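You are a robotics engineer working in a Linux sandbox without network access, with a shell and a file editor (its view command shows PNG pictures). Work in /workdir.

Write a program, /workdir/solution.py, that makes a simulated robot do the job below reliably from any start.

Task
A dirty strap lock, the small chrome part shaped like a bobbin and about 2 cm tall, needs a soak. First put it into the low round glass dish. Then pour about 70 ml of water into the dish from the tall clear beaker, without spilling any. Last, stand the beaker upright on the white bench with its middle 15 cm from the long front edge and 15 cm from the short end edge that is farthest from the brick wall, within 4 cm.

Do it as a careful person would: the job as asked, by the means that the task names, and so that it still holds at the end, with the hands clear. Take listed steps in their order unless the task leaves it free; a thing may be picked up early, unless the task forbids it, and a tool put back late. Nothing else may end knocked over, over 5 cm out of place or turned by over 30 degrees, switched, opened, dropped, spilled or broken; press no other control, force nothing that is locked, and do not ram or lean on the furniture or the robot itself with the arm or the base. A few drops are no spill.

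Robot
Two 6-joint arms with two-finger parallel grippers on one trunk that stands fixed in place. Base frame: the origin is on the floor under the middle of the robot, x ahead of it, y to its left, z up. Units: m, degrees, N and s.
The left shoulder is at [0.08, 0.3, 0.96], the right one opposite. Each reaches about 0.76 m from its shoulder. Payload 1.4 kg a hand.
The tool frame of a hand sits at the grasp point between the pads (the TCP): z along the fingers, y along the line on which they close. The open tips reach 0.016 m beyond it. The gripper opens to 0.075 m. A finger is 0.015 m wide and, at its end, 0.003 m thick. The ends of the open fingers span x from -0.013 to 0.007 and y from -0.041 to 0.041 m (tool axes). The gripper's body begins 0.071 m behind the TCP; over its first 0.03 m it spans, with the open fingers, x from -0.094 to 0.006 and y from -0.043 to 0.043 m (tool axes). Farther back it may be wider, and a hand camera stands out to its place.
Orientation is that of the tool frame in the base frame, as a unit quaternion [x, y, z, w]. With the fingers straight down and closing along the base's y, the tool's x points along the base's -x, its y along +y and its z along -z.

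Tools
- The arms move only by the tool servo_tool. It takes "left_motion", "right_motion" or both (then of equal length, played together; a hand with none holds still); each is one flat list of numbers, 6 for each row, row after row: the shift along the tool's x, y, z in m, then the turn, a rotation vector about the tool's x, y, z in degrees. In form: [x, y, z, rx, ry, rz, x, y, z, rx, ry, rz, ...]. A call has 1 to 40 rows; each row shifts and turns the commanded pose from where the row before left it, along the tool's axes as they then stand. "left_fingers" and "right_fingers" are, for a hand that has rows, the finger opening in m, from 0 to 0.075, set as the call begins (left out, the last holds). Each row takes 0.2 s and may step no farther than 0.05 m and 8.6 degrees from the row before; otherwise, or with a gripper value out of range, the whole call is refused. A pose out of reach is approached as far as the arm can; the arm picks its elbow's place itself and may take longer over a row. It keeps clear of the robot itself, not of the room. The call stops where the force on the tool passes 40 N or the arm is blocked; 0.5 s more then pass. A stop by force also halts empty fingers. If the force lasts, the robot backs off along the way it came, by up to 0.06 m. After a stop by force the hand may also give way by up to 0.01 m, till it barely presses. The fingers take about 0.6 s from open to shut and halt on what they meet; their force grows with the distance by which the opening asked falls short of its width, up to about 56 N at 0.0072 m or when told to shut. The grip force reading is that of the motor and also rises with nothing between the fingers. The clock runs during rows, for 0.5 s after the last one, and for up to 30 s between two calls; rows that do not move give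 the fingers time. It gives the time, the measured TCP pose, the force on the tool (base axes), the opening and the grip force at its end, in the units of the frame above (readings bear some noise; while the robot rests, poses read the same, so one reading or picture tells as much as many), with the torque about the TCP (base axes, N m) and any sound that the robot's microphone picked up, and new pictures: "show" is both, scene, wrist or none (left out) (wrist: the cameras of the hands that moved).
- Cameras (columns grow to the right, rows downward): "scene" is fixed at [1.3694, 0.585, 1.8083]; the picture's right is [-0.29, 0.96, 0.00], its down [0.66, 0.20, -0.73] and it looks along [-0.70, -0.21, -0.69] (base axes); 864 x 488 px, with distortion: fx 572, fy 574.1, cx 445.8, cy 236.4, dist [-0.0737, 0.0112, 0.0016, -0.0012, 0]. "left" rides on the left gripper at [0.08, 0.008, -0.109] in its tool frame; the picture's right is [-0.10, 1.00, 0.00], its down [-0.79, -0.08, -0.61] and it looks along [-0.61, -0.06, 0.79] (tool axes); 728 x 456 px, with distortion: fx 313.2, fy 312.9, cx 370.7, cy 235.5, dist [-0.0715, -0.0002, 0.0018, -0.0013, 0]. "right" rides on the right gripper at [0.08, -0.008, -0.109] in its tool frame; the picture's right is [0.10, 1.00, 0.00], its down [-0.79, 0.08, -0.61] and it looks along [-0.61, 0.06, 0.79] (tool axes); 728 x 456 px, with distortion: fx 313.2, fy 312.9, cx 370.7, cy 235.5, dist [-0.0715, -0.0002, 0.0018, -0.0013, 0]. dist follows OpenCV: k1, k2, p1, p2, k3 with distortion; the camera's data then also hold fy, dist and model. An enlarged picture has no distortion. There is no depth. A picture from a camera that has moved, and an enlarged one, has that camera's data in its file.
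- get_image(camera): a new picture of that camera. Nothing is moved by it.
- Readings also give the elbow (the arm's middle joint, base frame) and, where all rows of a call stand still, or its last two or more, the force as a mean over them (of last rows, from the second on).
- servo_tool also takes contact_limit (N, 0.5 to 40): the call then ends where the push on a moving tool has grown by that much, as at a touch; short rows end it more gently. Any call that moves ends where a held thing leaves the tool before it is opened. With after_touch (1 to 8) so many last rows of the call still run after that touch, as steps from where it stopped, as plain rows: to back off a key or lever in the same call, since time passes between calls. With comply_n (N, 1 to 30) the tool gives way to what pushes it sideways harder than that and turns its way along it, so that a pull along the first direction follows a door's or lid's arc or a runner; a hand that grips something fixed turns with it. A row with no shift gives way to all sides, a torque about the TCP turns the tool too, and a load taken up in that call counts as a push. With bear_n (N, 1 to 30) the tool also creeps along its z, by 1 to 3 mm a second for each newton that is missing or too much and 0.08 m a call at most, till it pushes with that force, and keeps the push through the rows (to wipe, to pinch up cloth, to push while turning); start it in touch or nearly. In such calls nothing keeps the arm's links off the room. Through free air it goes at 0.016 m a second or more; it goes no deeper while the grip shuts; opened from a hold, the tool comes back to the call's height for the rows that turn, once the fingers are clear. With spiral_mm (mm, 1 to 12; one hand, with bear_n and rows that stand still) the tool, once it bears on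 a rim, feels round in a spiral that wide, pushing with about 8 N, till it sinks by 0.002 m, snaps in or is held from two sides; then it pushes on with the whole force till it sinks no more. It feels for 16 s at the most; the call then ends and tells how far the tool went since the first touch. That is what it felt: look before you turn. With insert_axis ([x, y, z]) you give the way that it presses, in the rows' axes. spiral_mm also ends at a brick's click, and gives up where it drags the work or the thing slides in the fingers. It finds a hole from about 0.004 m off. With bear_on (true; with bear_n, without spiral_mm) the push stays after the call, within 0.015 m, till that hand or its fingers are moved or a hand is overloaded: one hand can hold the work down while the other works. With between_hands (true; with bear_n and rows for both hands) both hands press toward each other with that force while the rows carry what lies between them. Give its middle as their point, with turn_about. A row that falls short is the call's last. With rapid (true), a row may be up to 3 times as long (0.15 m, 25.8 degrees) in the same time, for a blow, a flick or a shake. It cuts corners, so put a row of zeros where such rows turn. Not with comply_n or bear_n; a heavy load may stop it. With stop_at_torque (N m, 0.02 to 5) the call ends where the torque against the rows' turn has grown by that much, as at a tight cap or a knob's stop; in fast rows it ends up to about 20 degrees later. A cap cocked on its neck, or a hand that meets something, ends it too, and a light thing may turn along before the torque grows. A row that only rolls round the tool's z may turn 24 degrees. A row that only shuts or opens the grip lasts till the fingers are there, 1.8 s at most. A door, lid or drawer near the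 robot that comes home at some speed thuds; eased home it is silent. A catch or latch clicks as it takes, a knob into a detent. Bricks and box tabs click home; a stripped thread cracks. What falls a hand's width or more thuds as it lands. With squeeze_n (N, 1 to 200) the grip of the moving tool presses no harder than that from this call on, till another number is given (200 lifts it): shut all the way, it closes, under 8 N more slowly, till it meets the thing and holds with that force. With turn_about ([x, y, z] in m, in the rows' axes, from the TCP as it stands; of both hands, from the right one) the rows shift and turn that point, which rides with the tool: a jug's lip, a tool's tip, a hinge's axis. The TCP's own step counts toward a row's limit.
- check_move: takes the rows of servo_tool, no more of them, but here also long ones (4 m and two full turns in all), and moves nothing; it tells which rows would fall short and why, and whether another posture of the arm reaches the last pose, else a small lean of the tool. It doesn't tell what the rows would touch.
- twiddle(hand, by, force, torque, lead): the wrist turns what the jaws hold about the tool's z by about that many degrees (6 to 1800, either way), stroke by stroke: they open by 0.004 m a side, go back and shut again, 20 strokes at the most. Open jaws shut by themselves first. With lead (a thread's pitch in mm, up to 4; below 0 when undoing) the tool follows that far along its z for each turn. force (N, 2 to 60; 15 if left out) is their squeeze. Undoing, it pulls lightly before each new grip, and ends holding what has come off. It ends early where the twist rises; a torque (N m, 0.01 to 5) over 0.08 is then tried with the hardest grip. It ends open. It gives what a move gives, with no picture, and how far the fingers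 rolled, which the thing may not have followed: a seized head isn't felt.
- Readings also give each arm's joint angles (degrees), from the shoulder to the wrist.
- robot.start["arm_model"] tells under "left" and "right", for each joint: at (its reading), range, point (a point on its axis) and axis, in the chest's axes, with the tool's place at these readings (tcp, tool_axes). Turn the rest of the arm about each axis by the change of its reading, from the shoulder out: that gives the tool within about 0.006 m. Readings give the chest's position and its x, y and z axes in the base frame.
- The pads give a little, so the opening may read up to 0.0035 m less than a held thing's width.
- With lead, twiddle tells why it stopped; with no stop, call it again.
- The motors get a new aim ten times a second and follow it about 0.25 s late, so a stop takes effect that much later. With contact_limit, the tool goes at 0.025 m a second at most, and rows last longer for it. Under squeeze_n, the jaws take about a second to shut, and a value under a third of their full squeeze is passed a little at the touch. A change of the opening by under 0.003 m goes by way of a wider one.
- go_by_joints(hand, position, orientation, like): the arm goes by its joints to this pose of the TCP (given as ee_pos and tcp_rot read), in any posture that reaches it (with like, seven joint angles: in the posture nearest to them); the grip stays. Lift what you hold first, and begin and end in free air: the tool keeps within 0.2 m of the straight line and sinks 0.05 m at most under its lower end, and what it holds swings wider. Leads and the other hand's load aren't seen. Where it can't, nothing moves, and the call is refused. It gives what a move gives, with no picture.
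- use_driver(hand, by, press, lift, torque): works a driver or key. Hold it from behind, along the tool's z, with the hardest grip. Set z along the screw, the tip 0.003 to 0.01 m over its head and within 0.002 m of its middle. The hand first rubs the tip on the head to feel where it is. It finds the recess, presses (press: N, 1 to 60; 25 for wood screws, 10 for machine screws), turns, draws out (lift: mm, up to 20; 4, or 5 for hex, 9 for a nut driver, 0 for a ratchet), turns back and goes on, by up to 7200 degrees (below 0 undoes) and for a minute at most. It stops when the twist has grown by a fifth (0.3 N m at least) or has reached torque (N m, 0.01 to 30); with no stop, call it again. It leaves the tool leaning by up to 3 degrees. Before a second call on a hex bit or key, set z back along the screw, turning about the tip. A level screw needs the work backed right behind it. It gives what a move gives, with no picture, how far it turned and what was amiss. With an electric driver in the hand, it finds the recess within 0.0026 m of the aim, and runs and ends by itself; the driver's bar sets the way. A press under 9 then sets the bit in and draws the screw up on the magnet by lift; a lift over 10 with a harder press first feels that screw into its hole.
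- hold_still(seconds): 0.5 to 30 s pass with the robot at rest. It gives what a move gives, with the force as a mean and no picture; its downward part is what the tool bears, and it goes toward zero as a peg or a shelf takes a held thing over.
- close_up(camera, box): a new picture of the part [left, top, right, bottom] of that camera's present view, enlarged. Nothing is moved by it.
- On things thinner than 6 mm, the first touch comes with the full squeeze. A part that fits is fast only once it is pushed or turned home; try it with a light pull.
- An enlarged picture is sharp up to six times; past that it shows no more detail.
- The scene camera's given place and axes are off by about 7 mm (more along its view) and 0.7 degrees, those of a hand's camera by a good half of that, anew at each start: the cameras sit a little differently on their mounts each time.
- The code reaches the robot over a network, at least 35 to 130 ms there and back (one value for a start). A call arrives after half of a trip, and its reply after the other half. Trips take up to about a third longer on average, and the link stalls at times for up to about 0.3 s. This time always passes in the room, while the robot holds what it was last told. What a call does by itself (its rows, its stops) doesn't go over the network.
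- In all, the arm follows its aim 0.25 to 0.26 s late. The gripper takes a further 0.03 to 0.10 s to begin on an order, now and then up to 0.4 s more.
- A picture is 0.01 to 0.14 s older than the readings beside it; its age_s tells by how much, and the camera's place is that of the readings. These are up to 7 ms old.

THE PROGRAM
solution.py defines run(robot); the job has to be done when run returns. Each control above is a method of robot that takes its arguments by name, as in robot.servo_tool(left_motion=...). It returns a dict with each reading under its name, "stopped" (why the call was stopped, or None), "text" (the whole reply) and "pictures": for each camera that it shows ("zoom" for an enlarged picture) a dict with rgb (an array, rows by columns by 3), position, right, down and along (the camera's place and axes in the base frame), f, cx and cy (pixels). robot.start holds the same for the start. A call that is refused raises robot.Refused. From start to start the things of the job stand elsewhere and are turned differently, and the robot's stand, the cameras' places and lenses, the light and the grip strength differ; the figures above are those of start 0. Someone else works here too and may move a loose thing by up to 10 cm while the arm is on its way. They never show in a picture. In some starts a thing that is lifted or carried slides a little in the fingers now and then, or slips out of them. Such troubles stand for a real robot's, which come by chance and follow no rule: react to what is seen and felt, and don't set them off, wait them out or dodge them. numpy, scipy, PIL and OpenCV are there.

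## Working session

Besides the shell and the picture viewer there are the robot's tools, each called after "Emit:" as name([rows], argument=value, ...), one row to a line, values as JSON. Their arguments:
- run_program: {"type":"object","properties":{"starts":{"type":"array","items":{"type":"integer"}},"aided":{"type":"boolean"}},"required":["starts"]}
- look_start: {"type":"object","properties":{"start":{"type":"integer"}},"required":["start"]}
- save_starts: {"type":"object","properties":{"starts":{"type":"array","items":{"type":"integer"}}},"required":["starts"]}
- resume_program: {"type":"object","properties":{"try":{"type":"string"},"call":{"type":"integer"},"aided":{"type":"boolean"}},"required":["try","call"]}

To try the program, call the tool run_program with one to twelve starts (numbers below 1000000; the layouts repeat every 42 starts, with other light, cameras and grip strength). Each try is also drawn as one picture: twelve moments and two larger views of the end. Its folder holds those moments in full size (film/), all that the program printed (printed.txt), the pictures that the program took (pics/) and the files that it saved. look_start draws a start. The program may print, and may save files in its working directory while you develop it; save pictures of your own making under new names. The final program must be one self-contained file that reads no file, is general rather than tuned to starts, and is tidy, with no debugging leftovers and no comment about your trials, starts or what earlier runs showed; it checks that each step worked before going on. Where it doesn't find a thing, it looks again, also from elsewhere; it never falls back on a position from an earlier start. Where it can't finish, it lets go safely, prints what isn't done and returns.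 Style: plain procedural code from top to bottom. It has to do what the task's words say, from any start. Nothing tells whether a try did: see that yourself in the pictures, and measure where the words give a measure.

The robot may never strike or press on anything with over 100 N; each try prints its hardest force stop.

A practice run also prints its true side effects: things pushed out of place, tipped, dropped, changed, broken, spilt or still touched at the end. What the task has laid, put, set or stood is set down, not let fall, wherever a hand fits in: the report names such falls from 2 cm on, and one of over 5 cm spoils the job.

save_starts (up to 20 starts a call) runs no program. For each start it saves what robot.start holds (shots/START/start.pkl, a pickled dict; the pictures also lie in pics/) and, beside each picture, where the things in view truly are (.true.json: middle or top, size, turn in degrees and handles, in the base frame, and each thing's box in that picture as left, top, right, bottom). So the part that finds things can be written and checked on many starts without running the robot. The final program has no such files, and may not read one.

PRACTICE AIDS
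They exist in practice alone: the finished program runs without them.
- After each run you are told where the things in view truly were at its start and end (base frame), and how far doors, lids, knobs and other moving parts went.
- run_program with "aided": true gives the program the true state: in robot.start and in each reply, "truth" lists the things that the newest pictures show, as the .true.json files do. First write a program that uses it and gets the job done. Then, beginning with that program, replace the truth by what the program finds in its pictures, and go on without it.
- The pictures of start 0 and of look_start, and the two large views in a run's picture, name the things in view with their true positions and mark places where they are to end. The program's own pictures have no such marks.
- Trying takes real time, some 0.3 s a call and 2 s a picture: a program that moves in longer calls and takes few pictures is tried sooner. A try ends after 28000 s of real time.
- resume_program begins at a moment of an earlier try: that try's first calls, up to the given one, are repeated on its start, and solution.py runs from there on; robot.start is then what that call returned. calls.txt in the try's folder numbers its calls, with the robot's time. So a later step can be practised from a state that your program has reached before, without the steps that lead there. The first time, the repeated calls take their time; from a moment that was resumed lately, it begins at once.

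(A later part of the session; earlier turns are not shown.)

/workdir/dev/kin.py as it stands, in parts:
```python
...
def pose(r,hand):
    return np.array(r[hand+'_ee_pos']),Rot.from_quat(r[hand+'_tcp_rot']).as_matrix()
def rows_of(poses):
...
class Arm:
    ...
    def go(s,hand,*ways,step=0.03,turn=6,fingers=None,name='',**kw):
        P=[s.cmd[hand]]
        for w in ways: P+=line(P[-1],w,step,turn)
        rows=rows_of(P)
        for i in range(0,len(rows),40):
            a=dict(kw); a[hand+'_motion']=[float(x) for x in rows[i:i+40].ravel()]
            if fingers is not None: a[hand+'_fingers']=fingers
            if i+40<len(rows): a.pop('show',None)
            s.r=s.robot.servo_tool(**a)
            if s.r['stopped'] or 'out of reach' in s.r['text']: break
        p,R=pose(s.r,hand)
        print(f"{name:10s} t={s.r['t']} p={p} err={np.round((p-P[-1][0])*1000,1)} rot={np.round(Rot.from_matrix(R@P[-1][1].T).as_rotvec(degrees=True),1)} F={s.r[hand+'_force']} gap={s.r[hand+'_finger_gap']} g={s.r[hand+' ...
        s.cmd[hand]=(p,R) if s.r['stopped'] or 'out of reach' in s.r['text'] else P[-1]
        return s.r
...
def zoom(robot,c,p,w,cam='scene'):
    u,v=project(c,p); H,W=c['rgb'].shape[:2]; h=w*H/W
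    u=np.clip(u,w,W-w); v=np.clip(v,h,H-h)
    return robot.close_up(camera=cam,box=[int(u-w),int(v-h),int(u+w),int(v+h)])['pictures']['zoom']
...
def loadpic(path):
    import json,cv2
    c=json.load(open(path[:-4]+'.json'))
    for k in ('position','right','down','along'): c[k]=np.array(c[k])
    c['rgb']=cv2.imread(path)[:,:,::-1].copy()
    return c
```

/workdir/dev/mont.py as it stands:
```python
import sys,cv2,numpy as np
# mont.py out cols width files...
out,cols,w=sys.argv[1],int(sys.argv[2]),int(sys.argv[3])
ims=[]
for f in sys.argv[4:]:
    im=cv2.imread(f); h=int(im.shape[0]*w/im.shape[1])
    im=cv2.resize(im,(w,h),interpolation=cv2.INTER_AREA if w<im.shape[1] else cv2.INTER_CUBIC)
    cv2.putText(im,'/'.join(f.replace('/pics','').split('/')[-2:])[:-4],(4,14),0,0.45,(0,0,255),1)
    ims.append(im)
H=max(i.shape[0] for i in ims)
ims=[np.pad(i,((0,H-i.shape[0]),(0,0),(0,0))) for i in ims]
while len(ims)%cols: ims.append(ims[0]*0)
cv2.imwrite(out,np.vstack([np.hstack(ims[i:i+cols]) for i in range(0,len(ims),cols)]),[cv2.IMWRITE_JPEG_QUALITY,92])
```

View /workdir/runs/009_start21/film.png

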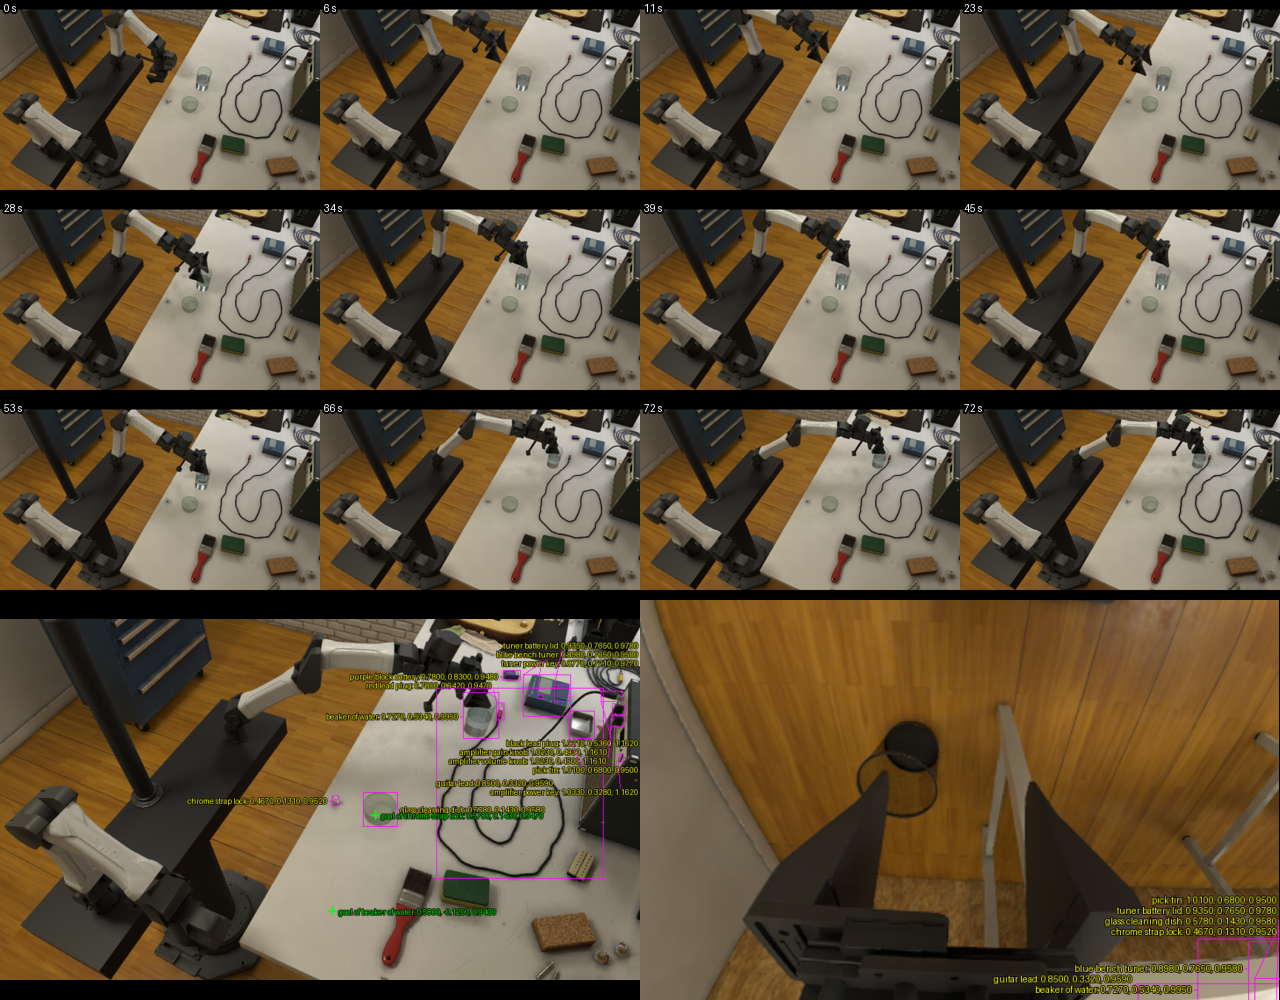

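```bash
mkdir -p /workdir/src && cd /workdir && cat > src/p1_motion.py <<'E'
import cv2
import numpy as np
from scipy import ndimage, optimize
from scipy.spatial.transform import Rotation

# ---------------------------------------------------------------- the arms
# A pose is a 4 x 4 matrix, a path a stack of them. Lengths in m, angles in degrees.

UP = np.array([0.0, 0.0, 1.0])
HANDS = ("left", "right")
SIDE = {"left": 1, "right": -1}
TURRET = {"left": np.array([0.06, 0.3, 0.96]), "right": np.array([0.06, -0.3, 0.96])}
SHOULDER, UPPER_ARM, FOREARM, WRIST, CRANK = 0.02, 0.264, 0.2522, 0.074, 13.77
WRIST_TO_TCP = np.array([0.044, 0.0, 0.166])
JOINT_MIN = np.array([-140, -86, CRANK + 2, -86, -86, -109])
JOINT_MAX = np.array([140, 116, 173, 87.5, 86, 109])
STIFFNESS = np.radians([80, 80, 90, 12, 12, 12])  # N m a degree
FRICTION_LAG = np.array([0.25, 0.6, 0.6, 0.5, 0.35, 0.35])


class GiveUp(Exception):
    """The job can't go on."""


def unit(v):
    return v / np.maximum(np.linalg.norm(v, axis=-1, keepdims=True), 1e-12)


def heading(azimuth):
    return np.array([np.cos(np.radians(azimuth)), np.sin(np.radians(azimuth)), 0.0])


def azimuth_of(v):
    return np.degrees(np.arctan2(v[..., 1], v[..., 0]))


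def turn(vector):
    return Rotation.from_rotvec(vector, degrees=True).as_matrix()


def make_pose(place, axes):
    pose = np.zeros(np.shape(place)[:-1] + (4, 4))
    pose[..., :3, :3], pose[..., :3, 3], pose[..., 3, 3] = axes, place, 1
    return pose


def tool_axes(azimuth, pitch, roll=0):
    """The fingers point toward the azimuth, by the pitch below level."""
    return Rotation.from_euler("ZYZ", [azimuth, 90 + pitch, roll], degrees=True).as_matrix()


def shifted(pose, shift):
    return make_pose(pose[..., :3, 3] + shift, pose[..., :3, :3])


def apply(pose, points):
    if np.ndim(points) == 1:
        return pose[..., :3, :3] @ points + pose[..., :3, 3]
    return points @ np.swapaxes(pose[..., :3, :3], -1, -2) + pose[..., None, :3, 3]


def arm_chain(hand, joints):
    """For rows of joint angles: the tool's poses, a point on each joint, and its axis."""
    q = np.radians(joints)
    out = np.stack([np.cos(q[:, 0]), np.sin(q[:, 0]), 0 * q[:, 0]], -1)
    across = np.cross(UP, out)
    leans = (q[:, 1], q[:, 1] + q[:, 2] - np.radians(CRANK), q[:, 1:4].sum(1))
    points = [TURRET[hand] + 0 * out, TURRET[hand] + SHOULDER * out]
    for length, lean in zip((UPPER_ARM, FOREARM, WRIST), leans):
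        points.append(points[-1] + length * (np.sin(lean)[:, None] * out + np.cos(lean)[:, None] * UP))
    wrist = Rotation.from_euler("ZYX", np.stack([q[:, 0], leans[2], q[:, 4]], -1)).as_matrix()
    axes = wrist @ turn(joints[:, 5:] * UP)
    spins = [UP + 0 * out, across, across, across, wrist[:, :, 0], wrist[:, :, 2]]
    poses = make_pose(points[-1] + axes @ WRIST_TO_TCP, axes)
    return poses, np.stack(points + points[-1:], 1), np.stack(spins, 1)


def joints_for(hand, poses):
    """Joint angles for poses; NaN where they are too far away."""
    w = apply(poses, -WRIST_TO_TCP) - TURRET[hand]
    out = unit(w * [1, 1, 0])
    across = np.einsum("...i,...ij->...j", np.cross(UP, out), poses[..., :3, :3])
    lean = np.arctan2((out * poses[..., :3, 2]).sum(-1), poses[..., 2, 2]) % (2 * np.pi)
    r = np.hypot(w[..., 0], w[..., 1]) - SHOULDER - WRIST * np.sin(lean)
    h = w[..., 2] - WRIST * np.cos(lean)
    cosine = (r * r + h * h - UPPER_ARM ** 2 - FOREARM ** 2) / (2 * UPPER_ARM * FOREARM)
    bend = np.arccos(np.where(np.abs(cosine) <= 1, cosine, np.nan))
    shoulder = np.arctan2(r, h) - np.arctan2(FOREARM * np.sin(bend), UPPER_ARM + FOREARM * np.cos(bend))
    elbow = bend + np.radians(CRANK)
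    return np.degrees(np.stack([np.arctan2(w[..., 1], w[..., 0]), shoulder, elbow, lean - shoulder - elbow,
                                -np.arcsin(np.clip(across[..., 2], -1, 1)),
                                np.arctan2(across[..., 0], across[..., 1])], -1))


def joint_room(hand, poses):
    """Degrees left to the nearest joint stop in each pose; below zero out of reach."""
    q = joints_for(hand, poses)
    return np.nan_to_num(np.minimum(q - JOINT_MIN, JOINT_MAX - q), nan=-90).min(-1)


def straight(poses, step=0.01, swing=3.0):
    """A path along straight lines through the poses, without the first."""
    path = []
    for a, b in zip(poses[:-1], poses[1:]):
        shift = b[:3, 3] - a[:3, 3]
        spin = Rotation.from_matrix(b[:3, :3] @ a[:3, :3].T).as_rotvec(degrees=True)
        count = int(max(np.linalg.norm(shift) / step, np.linalg.norm(spin) / swing)) + 1
        part = np.arange(1, count + 1)[:, None] / count
        path.append(make_pose(a[:3, 3] + part * shift, turn(part * spin) @ a[:3, :3]))
    return np.concatenate(path)


def by_joints(hand, poses, swing=4.0):
    """A path through the poses on which the joints turn evenly, without the first."""
    q = joints_for(hand, np.array(poses))
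    rows = [np.linspace(a, b, int(np.nan_to_num(np.abs(b - a)).max() / swing) + 2)[1:] for a, b in zip(q[:-1], q[1:])]
    return arm_chain(hand, np.concatenate(rows))[0]


def take_readings(arm, reply):
    hand = arm["hand"]
    a = reply[hand + "_joint angles"]
    mirror = -SIDE[hand]
    arm["joints"] = np.array([mirror * a[0], a[1], a[3], a[4], mirror * (a[5] - 90), mirror * a[6]])
    arm["pose"] = make_pose(reply[hand + "_ee_pos"], Rotation.from_quat(reply[hand + "_tcp_rot"]).as_matrix())
    arm["gap"] = reply[hand + "_finger_gap"]


def new_arm(robot, hand):
    """pose is as read, aim as wanted, command what the motors were told so as to get there."""
    arm = {"robot": robot, "hand": hand, "load": 0.0, "drift": np.zeros(6), "trim": np.zeros(6)}
    take_readings(arm, robot.start)
    arm["aim"] = arm["command"] = arm["pose"]
    return arm


def send(arm, commands, **options):
    """Play commanded poses as rows. False if the call was cut short."""
    path = np.concatenate([[arm["command"]], straight([arm["command"], *commands], 0.045, 8.0)])
    steps = np.linalg.inv(path[:-1]) @ path[1:]
    rows = np.hstack([steps[:, :3, 3], Rotation.from_matrix(steps[:, :3, :3]).as_rotvec(degrees=True)])
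    for batch in np.array_split(rows, (len(rows) + 39) // 40):
        reply = arm["robot"].servo_tool(**{arm["hand"] + "_motion": batch.ravel().tolist()}, **options)
        take_readings(arm, reply)
        trace(arm, reply)  #D
        if reply["stopped"] or "out of reach" in reply["text"]:
            arm.update(aim=arm["pose"], command=arm["pose"], drift=np.zeros(6), trim=np.zeros(6))
            return False
    arm["command"] = path[-1]
    return True


def follow(arm, path, **options):
    """Follow a path, leading each joint by what friction and the load hold it back."""
    path = np.reshape(path, (-1, 4, 4))
    wanted = joints_for(arm["hand"], path)
    if np.isnan(wanted).any():
        raise GiveUp("a move is out of reach")
    _, points, spins = arm_chain(arm["hand"], wanted)
    sag = arm["load"] * np.cross(spins, path[:, None, :3, 3] - points)[..., 2] / STIFFNESS
    before = joints_for(arm["hand"], arm["aim"])
    commands = []
    for q, give in zip(wanted, sag):
        change = np.nan_to_num(q - before)
        arm["drift"] = np.clip(arm["drift"] + change / 0.3, -1, 1)
        arm["trim"] = arm["trim"] * np.exp(-np.abs(change).max() / 25)
        commands.append(np.clip(q + give + FRICTION_LAG * arm["drift"] + arm["trim"], JOINT_MIN, JOINT_MAX))
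        before = q
    arm["aim"] = path[-1]
    return send(arm, arm_chain(arm["hand"], np.array(commands))[0], **options)


def miss(arm):
    """How far the hand is from its aim, with a degree counted like 2 mm."""
    spin = Rotation.from_matrix(arm["aim"][:3, :3] @ arm["pose"][:3, :3].T).magnitude()
    return max(np.linalg.norm(arm["aim"][:3, 3] - arm["pose"][:3, 3]), 0.002 * np.degrees(spin))


def learn_trim(arm, gain=0.8):
    error = np.nan_to_num(joints_for(arm["hand"], arm["aim"]) - arm["joints"])
    arm["trim"] = np.clip(arm["trim"] + gain * error, -2.5, 2.5)


def settle(arm, tolerance=0.002, tries=4):
    """Nudge the joints until the hand reads what was aimed at."""
    for _ in range(tries):
        if miss(arm) < tolerance:
            break
        learn_trim(arm)
        follow(arm, arm["aim"])


def set_fingers(arm, gap, **options):
    """Open or shut the fingers where they stand, and tell the gap they come to."""
    send(arm, [arm["command"]] * 5, **{arm["hand"] + "_fingers": gap}, **options)
    return arm["gap"]
E
cat > src/p0_debug.py <<'E'
def trace(arm, reply):  #D
    h = arm["hand"]  #D
    extra = [l for l in reply['text'].split('\n') if not l.startswith(('left_', 'right_', 'chest', 't:')) and 'allow a turn' not in l]  #D
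    e = (arm["pose"][:3, 3] - arm["aim"][:3, 3]) * 1000  #D
    rv = Rotation.from_matrix(arm["pose"][:3, :3] @ arm["aim"][:3, :3].T).as_rotvec(degrees=True)  #D
    with open('trace.txt', 'a') as f: print(f"{reply['t']} {h} {arm['pose'][:3, 3]} e={e.round(1)} r={rv.round(1)} gap={arm['gap']} g={reply[h + '_gripper_force']} F={reply[h + '_force']} q={arm['joints'].round()}", *extra, file=f)  #D
    if extra: print('   !!', reply['t'], *extra)  #D
E
cat > dev/exp_pour.py <<'E'
import sys; sys.path.insert(0,'/workdir/dev')
from kin import zoom
PSI,BACK,CLEAR,RATE,END,SIDEOFF=70,0.012,0.012,0.2,68,0.0
def run(robot):
    s=robot.start; c=s['pictures']['scene']
    T={t['name'].split()[0]:np.array(t.get('centre',t.get('top'))) for t in s['truth']}
    h='left'; arm=new_arm(robot,h)
    def tr(tag=''):
        r=robot.get_image(camera=h); t={t['name'][:3]:t for t in r['truth']}
        print(tag,t['bea']['centre'],t['bea']['tilt'],t['bea']['foot_top_z'],'in tool',(apply(np.linalg.inv(arm['pose']),np.array(t['bea']['centre']))*1000).round(1),'miss',round(miss(arm)*1000,1), t.get('gla',{}).get('centre'))
        return np.array(t['bea']['centre'])
    follow(arm,straight([arm['aim'],shifted(arm['aim'],UP*(1.02-arm['aim'][2,3])),make_pose([0.38,0.3,1.1],tool_axes(0,45))],0.03,6))
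    B=T['beaker'].copy(); B[2]=1.003; az=azimuth_of(B-TURRET[h]); d=heading(az)
    G=make_pose(B-0.003*d+0.005*np.cross(UP,d),tool_axes(az,27))
    follow(arm,straight([arm['aim'],shifted(G,-0.09*d+0.04*UP),shifted(G,-0.05*d+0.012*UP)],0.02,5)); settle(arm)
    follow(arm,straight([arm['aim'],G],0.005)); settle(arm)
    print(set_fingers(arm,0.0,squeeze_n=40)); b=tr('shut')
    arm['load']=2.4
    follow(arm,straight([G,shifted(G,0.03*UP)],0.004)); tr('lift'); settle(arm); b=tr('lift')
    hold=np.linalg.inv(arm['pose'])@make_pose(b-0.055*UP,turn(UP*az))
    D=T['glass'].copy(); D[2]=0.94
    azd=azimuth_of(D-TURRET[h])-10
    f=heading(azd-PSI); k=np.cross(UP,f)
    def P(t,fix=0):
        Q=turn(k*t)
        back=np.interp(t,[0,45],[0.06,BACK]); hl=np.interp(t,[0,50],[0.03,CLEAR])+0.11*np.cos(np.radians(t))
        lip=D-back*f+max(hl,0.06)*UP+fix+SIDEOFF*k
        return make_pose(lip-Q@(0.035*f+0.11*UP),Q@turn(UP*azd))@np.linalg.inv(hold)
    print(joints_for(h,np.array([P(t) for t in (0,30,60,70)])).round())
    follow(arm,straight([arm['aim'],P(0)],0.01,2)); settle(arm); tr('beside')
    follow(arm,[P(t) for t in range(2,51,2)]); settle(arm); b=tr('50')
    fix=apply(P(50)@hold,0.055*UP)-b; print('fix',fix)
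    follow(arm,[P(t,fix) for t in range(50,56,1)]); settle(arm); b=tr('55')
    for t in range(55,END,1):
        learn_trim(arm,0.4)
        follow(arm,[P(x,fix) for x in np.arange(t+RATE,t+1.01,RATE)])
        if t>=57 and t%2==1: zoom(robot,c,D+0.04*UP-0.02*f,72); tr(t+1)
    robot.hold_still(seconds=4); zoom(robot,c,D+0.04*UP-0.02*f,72)
    follow(arm,[P(t,fix) for t in range(END-2,-1,-2)]); tr('back')
    robot.close_up(camera=h,box=[130,30,610,330])
    follow(arm,straight([arm['aim'],shifted(G,0.03*UP)],0.01,2))
    follow(arm,straight([arm['aim'],G],0.004)); arm['load']=0; follow(arm,[G]*3)
    set_fingers(arm,0.075)
    follow(arm,straight([G,shifted(G,-0.05*d+0.015*UP),shifted(G,-0.1*d+0.05*UP)],0.008)); tr('out')
    zoom(robot,c,(B+D)/2,72)
E
cat src/p0_debug.py src/p1_motion.py dev/exp_pour.py > solution.py
```

```text
(no output)
```

Emit:
run_program(starts=[1], aided=true)

```text
start 1: the program ran to its end; ended at 80 s after 58 calls; force stops 0; side effects: none; picture: runs/010_start1/film.png
truly, at the start (base frame, m): chrome strap lock middle [0.524, 0.079, 0.952], turned 35.0 degrees; glass cleaning dish middle [0.534, -0.067, 0.958], turned -114.0 degrees; beaker of water middle [0.613, 0.08, 0.995], turned -156.0 degrees; bench front strip top [0.615, 0.18, 0.94], turned 0.0 degrees
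truly, at the end (base frame, m): chrome strap lock middle [0.524, 0.079, 0.952], turned 35.0 degrees; glass cleaning dish middle [0.533, -0.069, 0.958], turned -113.0 degrees; beaker of water middle [0.625, 0.075, 0.995], turned -151.0 degrees; bench front strip top [0.615, 0.18, 0.94], turned 0.0 degrees; guitar lead middle [0.9, 0.182, 0.959]; dusting brush middle [0.77, -0.23, 0.948], turned 90.0 degrees
0.0694
shut [0.613, 0.079, 0.995] 1 [0.94, 1.051] in tool [ 6.9 -4.5  6.5] miss 1.9 [0.534, -0.067, 0.958]
lift [0.611, 0.079, 1.018] 1 [0.962, 1.074] in tool [ 7.6 -5.1  6.4] miss 5.6 [0.534, -0.067, 0.958]
lift [0.611, 0.079, 1.024] 1 [0.969, 1.08] in tool [ 8.4 -6.1  6.4] miss 1.5 [0.534, -0.067, 0.958]
[[-23.  31.  73.  16.  22.  12.]
 [-32.  32.  69.  23.  -1.  33.]
 [-41.  35.  74.  15. -25.  54.]
 [-43.  36.  75.  11. -32.  62.]]
beside [0.583, 0.016, 0.997] 3 [0.939, 1.054] in tool [37.6 -3.5 22.5] miss 5.8 [0.534, -0.067, 0.958]
50 [0.584, 0.025, 0.998] 52 [0.926, 1.071] in tool [37.6  1.  20.9] miss 1.6 [0.534, -0.067, 0.958]
fix [-0.01432085 -0.02418292  0.01616487]
55 [0.57, 0.002, 1.014] 57 [0.943, 1.085] in tool [37.5 -0.2 20.4] miss 1.1 [0.534, -0.067, 0.958]
58 [0.571, 0.004, 1.014] 59 [0.944, 1.084] in tool [38.1  0.9 20.6] miss 1.4 [0.534, -0.067, 0.958]
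60 [0.571, 0.004, 1.017] 61 [0.947, 1.086] in tool [38.2  1.5 20.1] miss 1.5 [0.534, -0.067, 0.958]
62 [0.572, 0.005, 1.019] 64 [0.951, 1.087] in tool [38.2  1.4 20.1] miss 2.7 [0.534, -0.067, 0.958]
64 [0.572, 0.005, 1.016] 66 [0.949, 1.084] in tool [38.4  1.4 20.2] miss 0.5 [0.534, -0.067, 0.958]
66 [0.573, 0.006, 1.021] 68 [0.955, 1.087] in tool [39.1  2.  20.2] miss 1.5 [0.534, -0.067, 0.958]
68 [0.572, 0.006, 1.026] 70 [0.96, 1.091] in tool [39.2  2.1 18.8] miss 2.4 [0.534, -0.067, 0.958]
back [0.567, -0.007, 1.012] 3 [0.954, 1.07] in tool [37.9 -6.7 23.4] miss 5.3 [0.533, -0.069, 0.958]
out [0.625, 0.075, 0.995] 0 [0.94, 1.05] in tool [ -2.   -7.7 130.3] miss 2.2 [0.533, -0.069, 0.958]
```

```bash
cd /workdir && sed -n 6,20p runs/010_start1/trace.txt | cut -c1-190; python3 dev/mont.py dev/m.jpg 3 600 $(ls runs/010_start1/pics/*left.png | sed -n '4p;5p;11p') $(ls runs/010_start1/pics/*zoom.png | sed -n '2p;3p;5p;7p;8p;9p')
```

```text
15.0 left [0.6109 0.0845 1.0277] e=[-1.2 -1.3 -5.3] r=[ 0.3  0.6 -0.5] gap=0.0694 g=40.0 F=[-0.6, 0.9, -4.5] q=[-21.  29.  78.  11.   1.   0.]
16.0 left [0.6115 0.0854 1.0344] e=[-0.6 -0.4  1.4] r=[ 0.1 -0.  -0.3] gap=0.0694 g=40.0 F=[5.1, -2.3, -1.8] q=[-21.  28.  78.  11.   1.   0.]
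19.6 left [0.5807 0.0234 1.041 ] e=[-0.8  0.8  5.6] r=[-0.1 -0.6  0. ] gap=0.0694 g=43.7 F=[-4.2, 2.5, -3.2] q=[-23.  30.  73.  16.  22.  12.]
20.4 left [0.5813 0.0222 1.0407] e=[-0.2 -0.4  5.3] r=[-0.3 -0.6 -0.2] gap=0.0694 g=43.3 F=[-5.2, 2.7, -2.9] q=[-23.  30.  73.  16.  23.  12.]
21.2 left [0.5829 0.0209 1.0406] e=[ 1.4 -1.7  5.2] r=[-0.4 -0.7 -0.3] gap=0.0694 g=43.1 F=[-9.4, 4.2, -4.6] q=[-23.  31.  72.  16.  23.  12.]
22.0 left [0.5829 0.0211 1.0407] e=[ 1.4 -1.5  5.3] r=[-0.5 -0.6 -0.1] gap=0.0694 g=43.6 F=[-2.8, 2.1, -1.3] q=[-23.  31.  72.  15.  23.  12.]
22.9 left [0.583  0.0209 1.0407] e=[ 1.5 -1.7  5.3] r=[-0.5 -0.8 -0.2] gap=0.0694 g=43.1 F=[5.2, -1.3, 3.4] q=[-23.  31.  72.  15.  23.  12.]
28.7 left [ 0.5665 -0.0038  1.0248] e=[-1.7 -1.1 -1. ] r=[-0.5  0.3 -0. ] gap=0.0694 g=43.0 F=[-6.3, 5.6, -4.0] q=[-39.  33.  72.  18. -18.  46.]
29.6 left [ 0.5668 -0.0035  1.0253] e=[-1.4 -0.8 -0.5] r=[ 0.   0.1 -0.3] gap=0.0694 g=43.6 F=[-2.3, 0.6, -0.8] q=[-39.  33.  72.  18. -18.  46.]
31.5 left [ 0.5531 -0.0282  1.0391] e=[-0.5 -0.8 -0.5] r=[-0.2  0.3  0.1] gap=0.0694 g=43.6 F=[-2.1, 1.9, -0.9] q=[-43.  36.  66.  23. -24.  48.]
33.3 left [ 0.5531 -0.0279  1.0357] e=[-0.4 -0.4 -3.4] r=[-0.3  0.5 -0.1] gap=0.0694 g=43.4 F=[0.9, -0.5, -0.4] q=[-43.  36.  67.  22. -24.  48.]
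34.9 left [ 0.5535 -0.0275  1.0372] e=[ 0.   0.1 -1.3] r=[ 0.   0.2 -0.3] gap=0.0694 g=43.2 F=[0.1, -0.7, 0.6] q=[-43.  36.  67.  21. -25.  50.]
36.6 left [ 0.5527 -0.028   1.0367] e=[-0.7 -0.2 -1.2] r=[-0.3  0.3  0. ] gap=0.0694 g=43.4 F=[-1.8, 3.4, -1.6] q=[-44.  36.  67.  21. -26.  50.]
38.5 left [ 0.5536 -0.0281  1.0374] e=[ 0.3 -0.1  0.1] r=[-0.3 -0.   0.1] gap=0.0694 g=42.7 F=[-2.2, 2.6, -2.0] q=[-44.  36.  67.  21. -27.  51.]
40.1 left [ 0.5524 -0.029   1.0377] e=[-0.8 -0.8  1. ] r=[-0.4 -0.   0. ] gap=0.0694 g=42.8 F=[1.8, -1.0, 0.6] q=[-44.  36.  68.  20. -28.  52.]
```

View /workdir/dev/m.jpg

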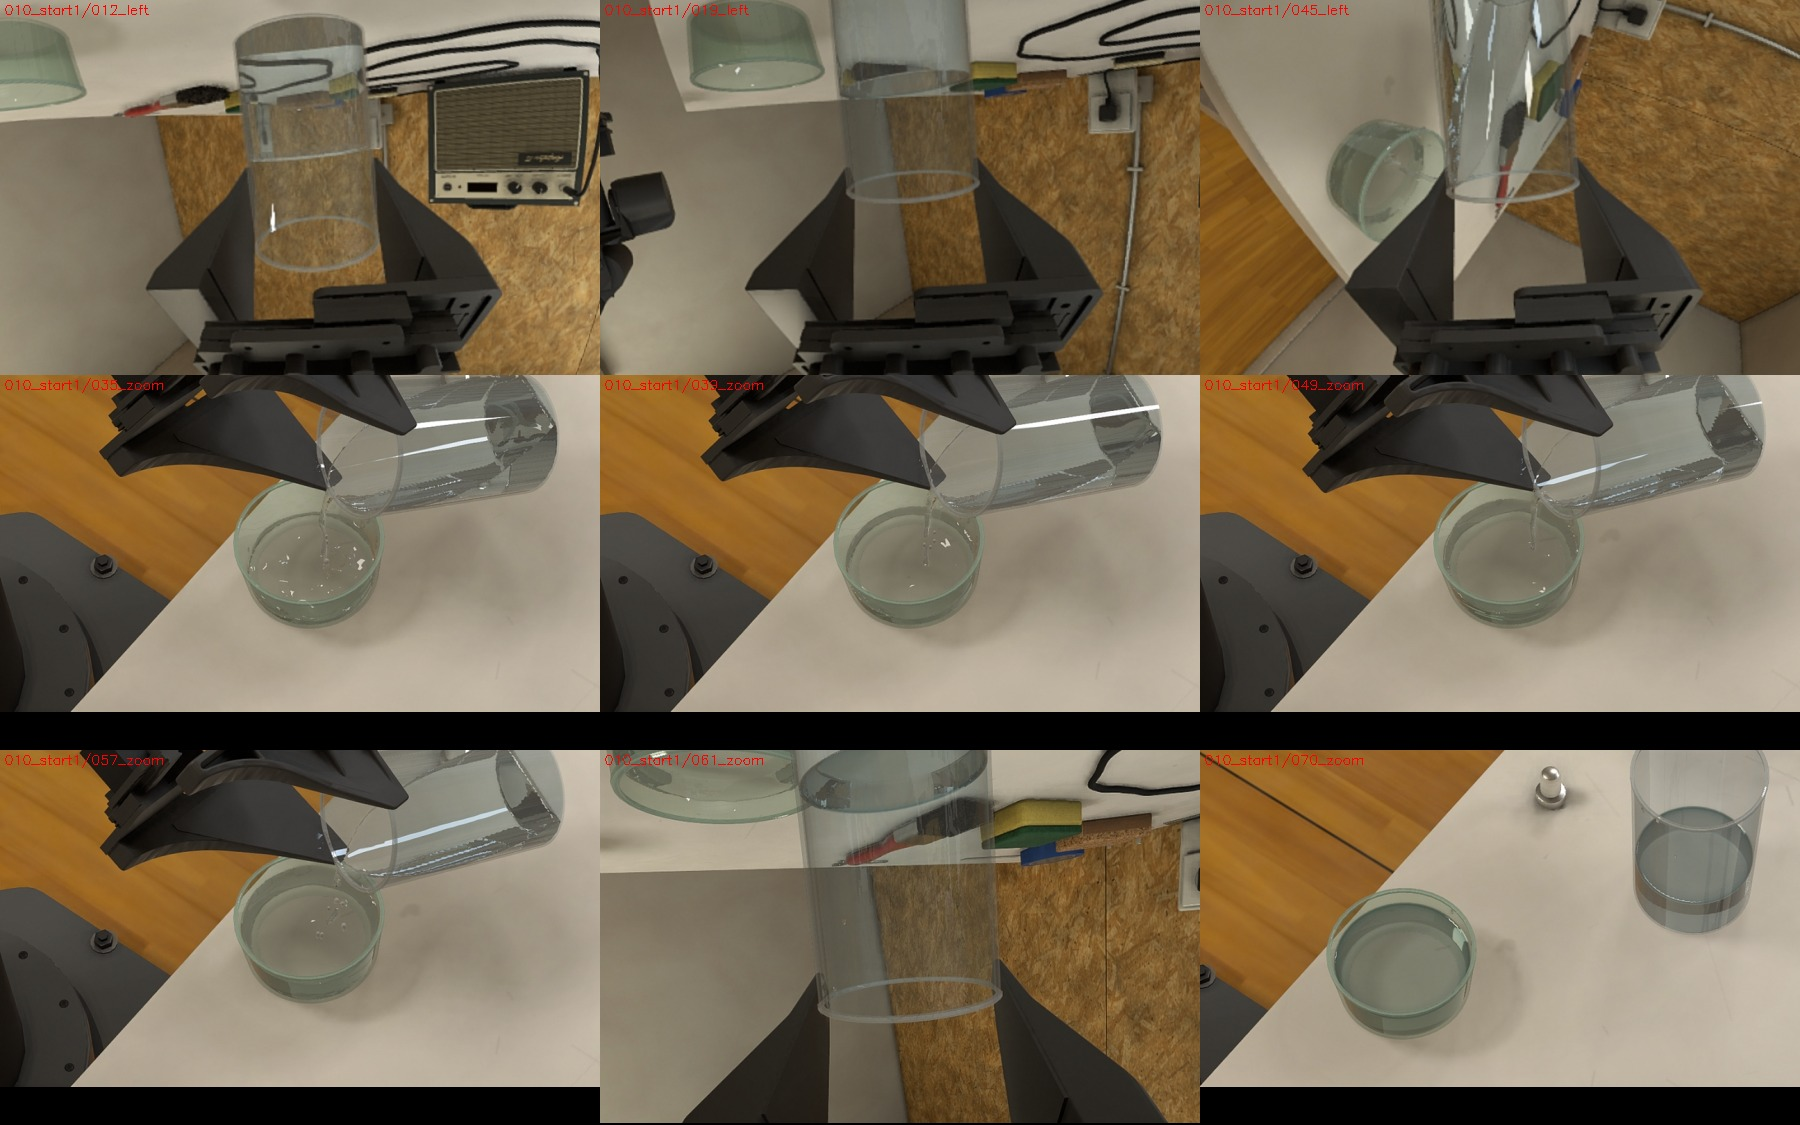

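```bash
cd /workdir && cat > dev/exp_data.py <<'E'
import sys,pickle; sys.path.insert(0,'/workdir/dev')
from kin import zoom,project
def run(robot):
    s=robot.start; c=s['pictures']['scene']
    T={t['name'].split()[0]:np.array(t.get('centre',t.get('top'))) for t in s['truth']}
    h='left'; arm=new_arm(robot,h)
    follow(arm,straight([arm['aim'],shifted(arm['aim'],UP*(1.02-arm['aim'][2,3])),make_pose([0.38,0.3,1.1],tool_axes(0,45))],0.03,6))
    L=T['chrome']; az=azimuth_of(L-TURRET[h]); R=tool_axes(az,45)
    for back,up in ((0.05,0.06),(0.03,0.015)):
        follow(arm,straight([arm['aim'],make_pose(L-back*heading(az)+up*UP,R)],0.02,5)); settle(arm)
        p=robot.get_image(camera=h)['pictures'][h]
        zoom(robot,p,L,80,h)
    zoom(robot,p,T['glass'],140,h)
E
cat src/p0_debug.py src/p1_motion.py dev/exp_data.py > solution.py
```

```text
(no output)
```

Emit:
run_program(starts=[16], aided=true)

```text
start 16: the program ran to its end; ended at 10 s after 10 calls; force stops 0; side effects: none; picture: runs/011_start16/film.png
truly, at the start (base frame, m): chrome strap lock middle [0.552, 0.116, 0.952], turned -22.0 degrees; glass cleaning dish middle [0.581, 0.024, 0.958], turned -35.0 degrees; beaker of water middle [0.622, 0.34, 0.995], turned 71.0 degrees; bench front strip top [0.565, 0.33, 0.94], turned 0.0 degrees
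truly, at the end (base frame, m): chrome strap lock middle [0.552, 0.116, 0.952], turned -22.0 degrees; glass cleaning dish middle [0.581, 0.024, 0.958], turned -35.0 degrees; beaker of water middle [0.622, 0.34, 0.995], turned 71.0 degrees; bench front strip top [0.565, 0.33, 0.94], turned 0.0 degrees; dusting brush middle [0.72, -0.08, 0.948], turned 90.0 degrees; sponge middle [0.82, 0.02, 0.956]; guitar lead middle [0.85, 0.332, 0.959]; open-ended spanner middle [0.765, -0.229, 0.941], turned 5.0 degrees
```

```bash
cd /workdir && python3 dev/mont.py dev/m.jpg 3 640 runs/011_start16/pics/*zoom.png; cat runs/011_start16/pics/*zoom.json
```

```text
{"position": [0.3814, 0.1869, 1.0333], "right": [0.4137, 0.908, 0.0653], "down": [0.0896, -0.112, 0.9896], "along": [0.906, -0.4036, -0.1276], "f": 1371.9, "cx": 361.6, "cy": 640.0, "age_s": 0.104}{"position": [0.401, 0.1794, 0.9866], "right": [0.4184, 0.9058, 0.0674], "down": [0.0857, -0.1132, 0.9898], "along": [0.9042, -0.4083, -0.125], "f": 1388.3, "cx": 334.8, "cy": 348.3, "age_s": 0.098}{"position": [0.401, 0.1794, 0.9866], "right": [0.4184, 0.9058, 0.0674], "down": [0.0857, -0.1132, 0.9898], "along": [0.9042, -0.4083, -0.125], "f": 773.1, "cx": 603.6, "cy": 212.1, "age_s": 0.108}
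```

View /workdir/dev/m.jpg

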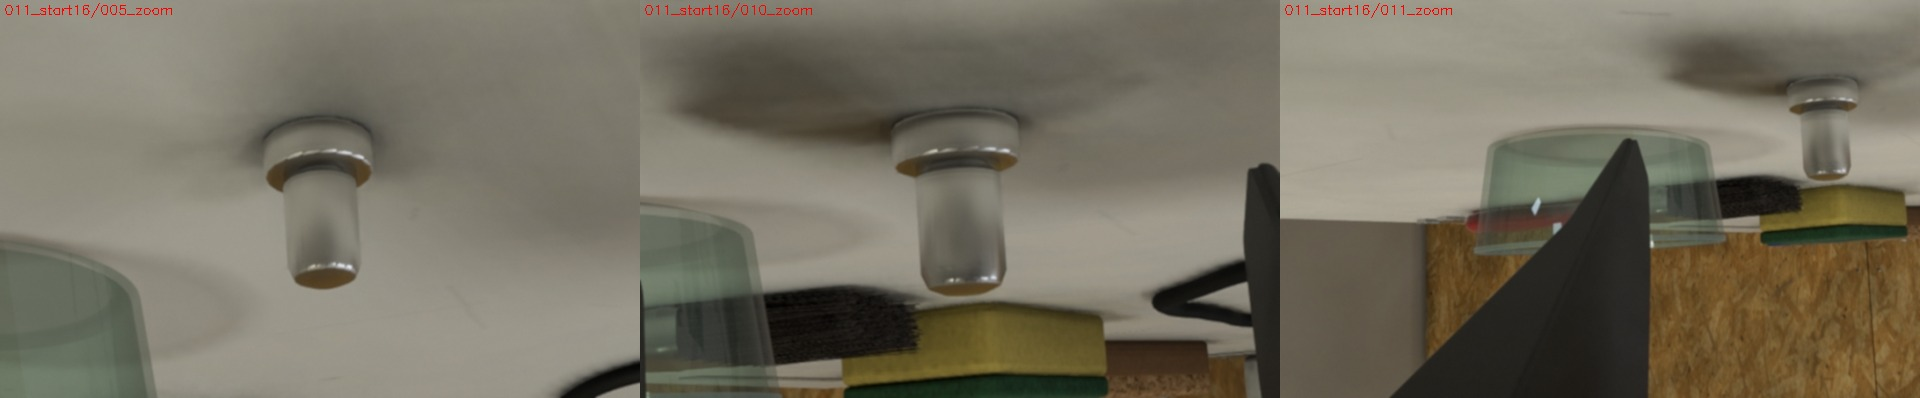

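```bash
cd /workdir && cat > src/p2_vision.py <<'E'


# ---------------------------------------------------------------- seeing
# The three things are round. Each is told by its rings (height, radius, degrees of it that
# show on either side of the near point) and by its walls (height and radius at both ends).

BEAKER = {"name": "beaker", "height": 0.11, "radius": 0.035,
          "rings": [(0.11, 0.035, 180), (0.11, 0.033, 180), (0.0, 0.035, 90)],
          "walls": [(0.003, 0.035, 0.107, 0.035)]}
DISH = {"name": "dish", "height": 0.035, "radius": 0.039,
        "rings": [(0.035, 0.039, 180), (0.035, 0.037, 180), (0.0, 0.035, 90)],
        "walls": [(0.002, 0.035, 0.033, 0.039)]}
LOCK = {"name": "strap lock", "height": 0.024, "radius": 0.009,
        "rings": [(0.0, 0.009, 90), (0.006, 0.009, 135), (0.024, 0.0045, 180)],
        "walls": [(0.0, 0.009, 0.006, 0.009), (0.007, 0.006, 0.022, 0.006)]}


def project(picture, points):
    d = points - picture["position"]
    depth = np.maximum(d @ picture["along"], 1e-3)
    x, y = d @ picture["right"] / depth, d @ picture["down"] / depth
    if "dist" in picture:
        k1, k2, p1, p2, _ = picture["dist"]
        r2 = np.minimum(x * x + y * y, 3.0)
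        scale = 1 + k1 * r2 + k2 * r2 * r2
        x, y = (x * scale + 2 * p1 * x * y + p2 * (r2 + 2 * x * x),
                y * scale + 2 * p2 * x * y + p1 * (r2 + 2 * y * y))
    return np.stack([picture["cx"] + picture["f"] * x, picture["cy"] + picture.get("fy", picture["f"]) * y], -1)


def sample(image, pixels):
    """The image's values at the pixels, zero outside of it."""
    spots = pixels.astype(np.float32).reshape(-1, pixels.shape[-2], 2)
    return cv2.remap(image, spots, None, cv2.INTER_LINEAR).reshape(pixels.shape[:-1] + image.shape[2:])


def blurred(image, sigma):
    return cv2.GaussianBlur(image, (0, 0), sigma)


def edge_field(picture, sigma=1.0):
    """For each pixel its edge's strength (0 to 1) and direction, as a vector of twice the angle."""
    image = blurred(np.log(picture["rgb"].astype(np.float32) + 20), sigma)
    gx, gy = cv2.Sobel(image, -1, 1, 0, scale=1 / 8), cv2.Sobel(image, -1, 0, 1, scale=1 / 8)
    xx, yy, xy = (gx * gx).mean(2), (gy * gy).mean(2), (gx * gy).mean(2)
    slope = np.sqrt(xx + yy) + 1e-6
    grain = 0.004 + 3 * np.percentile(slope, 25)
    field = np.dstack([xx - yy, 2 * xy]) / (slope * (slope + grain))[..., None]
    if "hidden" in picture:
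        field[picture["hidden"]] = 0
    return field.astype(np.float32)


def outline(thing, foot, axis, eye, count=200):
    """Points on the lines that a thing shows to an eye, and the way of the line at each."""
    height = (eye - foot) @ axis
    toward = eye - foot - height * axis
    away = max(np.linalg.norm(toward), 1e-6)
    near = toward / away
    side = np.cross(axis, near)
    spacing = (sum(2 * r * np.radians(arc) for _, r, arc in thing["rings"])
               + sum(2 * (h1 - h0) for h0, _, h1, _ in thing["walls"])) / count
    points, ways = [], []
    for h, r, arc in thing["rings"]:
        t = np.radians(np.linspace(-arc, arc, int(2 * r * np.radians(arc) / spacing)))[:, None]
        points.append(foot + h * axis + r * (np.cos(t) * near + np.sin(t) * side))
        ways.append(np.cos(t) * side - np.sin(t) * near)
    for h0, r0, h1, r1 in thing["walls"]:
        graze = np.clip((r0 + (r1 - r0) * (height - h0) / (h1 - h0)) / away, -1, 1)
        for sign in (-1, 1):
            out = graze * near + sign * np.sqrt(1 - graze ** 2) * side
            line = np.linspace(h0 * axis + r0 * out, h1 * axis + r1 * out, int((h1 - h0) / spacing) + 2)
            points.append(foot + line)
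            ways.append(unit(line[-1] - line[0]) + 0 * line)
    return np.concatenate(points), np.concatenate(ways)


def edge_keys(picture, points, ways):
    """What the edge field holds where lines run through the points in these ways."""
    u, v = unit(project(picture, points + 1e-4 * ways) - project(picture, points)).T
    return np.stack([v * v - u * u, -2 * u * v], -1).astype(np.float32)


def agreement(field, pixels, keys):
    return (sample(field, pixels) * keys).sum(-1).mean(-1)


def sweep(field, pixels, keys, reach, stride, keep=2):
    """Slide an outline over the field; the best few (score, shift in pixels)."""
    steps = np.arange(-int(reach / stride), int(reach / stride) + 1) * stride
    shifts = np.stack(np.meshgrid(steps, steps), -1).astype(np.float32)
    scores = np.array([agreement(field, pixels.astype(np.float32) + row[:, None], keys) for row in shifts])
    peaks = np.argwhere(scores == ndimage.maximum_filter(scores, 7))
    peaks = peaks[np.argsort(-scores[tuple(peaks.T)])[:keep]]
    return [(scores[i, j], shifts[i, j]) for i, j in peaks]


def polish(picture, field, thing, foot, axis, spread, lean, rounds):
    """Better a pose by ever smaller trial moves. spread is in pixels, lean in degrees."""
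    dice = np.random.default_rng(0)
    score = 0.0
    for size in np.geomspace(1, 0.12, rounds):
        points, ways = outline(thing, foot, axis, picture["position"])
        middle = points.mean(0)
        distance = np.linalg.norm(middle - picture["position"])
        view = unit(middle - picture["position"])
        moves = dice.normal(size=(160, 7)) * (dice.random((160, 7)) < 0.6) * size
        moves[0] = 0
        shifts = (moves[:, :3] + moves[:, 3:4] * view * 0.5 * distance / thing["radius"]) * spread * distance / picture["f"]
        spins = turn(moves[:, 4:] * lean)
        trials = (points - middle) @ np.swapaxes(spins, 1, 2) + (middle + shifts)[:, None]
        scores = agreement(field, project(picture, trials), edge_keys(picture, points, ways))
        best = scores.argmax()
        score, foot, axis = scores[best], spins[best] @ (foot - middle) + middle + shifts[best], spins[best] @ axis
    return score, foot, axis


def fit(picture, thing, foot, axes, reach, depth, lean):
    """Find a thing near a guess: up to reach across the view, depth along it, and leaning by
    up to lean from one of the axes. Gives (score, foot, axis)."""
    eye = picture["position"]
    middle = foot + axes[0] * thing["height"] / 2
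    distance = np.linalg.norm(middle - eye)
    view = unit(middle - eye)
    scale = picture["f"] / ((middle - eye) @ picture["along"])
    slack = max(1.0, 0.03 * thing["radius"] * scale, reach * scale / 80)
    field = edge_field(picture)
    rough = blurred(field, slack)
    layers = int(np.ceil(depth / distance * max(thing["radius"], thing["height"] / 2) * scale / (2 * slack) - 0.5))
    rolls = int(np.ceil(np.radians(lean) * thing["height"] / 2 * scale / (2 * slack) - 0.5))
    found = []
    for axis in [turn(view * lean * k / (rolls + 0.5)) @ a for a in axes for k in range(-rolls, rolls + 1)]:
        for layer in range(-layers, layers + 1):
            centre = middle + view * depth * layer / (layers + 0.5)
            base = centre - axis * thing["height"] / 2
            points, ways = outline(thing, base, axis, eye, 80)
            for score, (du, dv) in sweep(rough, project(picture, points), edge_keys(picture, points, ways),
                                         reach * scale, 1.5 * slack):
                shift = (du * picture["right"] + dv * picture["down"]) * ((centre - eye) @ picture["along"]) / picture["f"]
                found.append((score, base + shift, axis))
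    for level, spread, keep in ((blurred(field, slack / 2), slack, 6), (blurred(field, 0.7), slack / 2, 2)):
        found.sort(key=lambda one: -one[0])
        swing = min(lean / 3, np.degrees(spread / scale / thing["radius"]))
        found = [polish(picture, level, thing, base, axis, spread, swing, 10) for _, base, axis in found[:keep]]
    return max(found, key=lambda one: one[0])
E
cat > dev/lib.py <<'E'
import glob,sys
sys.path.insert(0,'/workdir/dev')
for _f in sorted(glob.glob('/workdir/src/p*.py')): exec(compile(open(_f).read(),_f,'exec'))
from kin import loadpic
np.set_printoptions(precision=4,suppress=True,linewidth=170)
def draw(pic,thing,foot,axis,im=None,col=(0,0,255)):
    if im is None: im=pic['rgb'][:,:,::-1].copy()
    for u in project(pic,outline(thing,foot,axis,pic['position'],120)[0]):
        if np.abs(u).max()<3000: cv2.circle(im,(int(u[0]*16),int(u[1]*16)),14,col,-1,cv2.LINE_AA,4)
    return im
def crop(pic,im,thing,foot,axis,size=300,label=''):
    u=project(pic,outline(thing,foot,axis,pic['position'])[0]); c=(u.min(0)+u.max(0))/2; w=max((u.max(0)-u.min(0)).max()*0.62,30)
    s=size/(2*w); out=cv2.warpAffine(im,np.array([[s,0,-(c[0]-w)*s],[0,s,-(c[1]-w)*s]]),(size,size),flags=cv2.INTER_CUBIC)
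    cv2.putText(out,label,(3,12),0,0.4,(255,0,0),1); return out
def sheet(ims,cols,path='/workdir/dev/m.jpg'):
    ims=list(ims)
    while len(ims)%cols: ims.append(ims[0]*0)
    cv2.imwrite(path,np.vstack([np.hstack(ims[i:i+cols]) for i in range(0,len(ims),cols)]),[cv2.IMWRITE_JPEG_QUALITY,92])
E
cat > dev/t2.py <<'E'
from lib import *
import time
B1=np.array([.613,.08,.94]);D1=np.array([.534,-.067,.94]);L1=np.array([.524,.079,.94]);L16=np.array([.552,.116,.94]);D16=np.array([.581,.024,.94])
J=[('005_start1/pics/003_zoom',BEAKER,B1),('005_start1/pics/002_zoom',DISH,D1),('005_start1/pics/001_zoom',LOCK,L1),('008_start1/pics/004_zoom',BEAKER,B1),('008_start1/pics/006_zoom',BEAKER,B1),('008_start1/pics/005_left',BEAKER,B1),
('011_start16/pics/005_zoom',LOCK,L16),('011_start16/pics/010_zoom',LOCK,L16),('011_start16/pics/011_zoom',DISH,D16),('006_start1/pics/012_left',DISH,D1)]
ims=[]
for f,th,g in J:
    p=loadpic('runs/'+f+'.png'); t=time.time(); sc=p['position'][2]>1.5
    s,foot,ax=fit(p,th,g,[UP],0.04 if sc else 0.025,0.025,0 if sc else 6)
    print(f,th['name'],round(s,3),foot-g,ax,round(time.time()-t,2))
    ims.append(crop(p,draw(p,th,foot,ax),th,foot,ax,380))
sheet(ims,5)
E
python3 dev/t2.py
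```

```text
005_start1/pics/003_zoom beaker 0.56 [-0.0098  0.0589 -0.104 ] [0. 0. 1.] 0.2
005_start1/pics/002_zoom dish 0.739 [0.023  0.0096 0.0362] [0. 0. 1.] 0.21
005_start1/pics/001_zoom strap lock 0.61 [ 0.0062  0.0308 -0.0074] [0. 0. 1.] 0.21
008_start1/pics/004_zoom beaker 0.53 [ 0.0223 -0.0009 -0.016 ] [-0.0643  0.0253  0.9976] 0.45
008_start1/pics/006_zoom beaker 0.557 [ 0.0128  0.0024 -0.0148] [ 0.0513 -0.0074  0.9987] 0.56
008_start1/pics/005_left beaker 0.616 [ 0.013   0.002  -0.0152] [ 0.0444 -0.0017  0.999 ] 0.55
011_start16/pics/005_zoom strap lock 0.711 [ 0.01   -0.0045 -0.0043] [ 0.0232 -0.0207  0.9995] 1.3
011_start16/pics/010_zoom strap lock 0.623 [ 0.0095 -0.0039 -0.0017] [ 0.0105 -0.0196  0.9998] 1.75
011_start16/pics/011_zoom dish 0.5 [-0.0001 -0.0017 -0.0007] [ 0.0373 -0.0344  0.9987] 0.28
006_start1/pics/012_left dish 0.733 [ 0.0038  0.0093 -0.01  ] [ 0.0526 -0.0179  0.9985] 0.28
```

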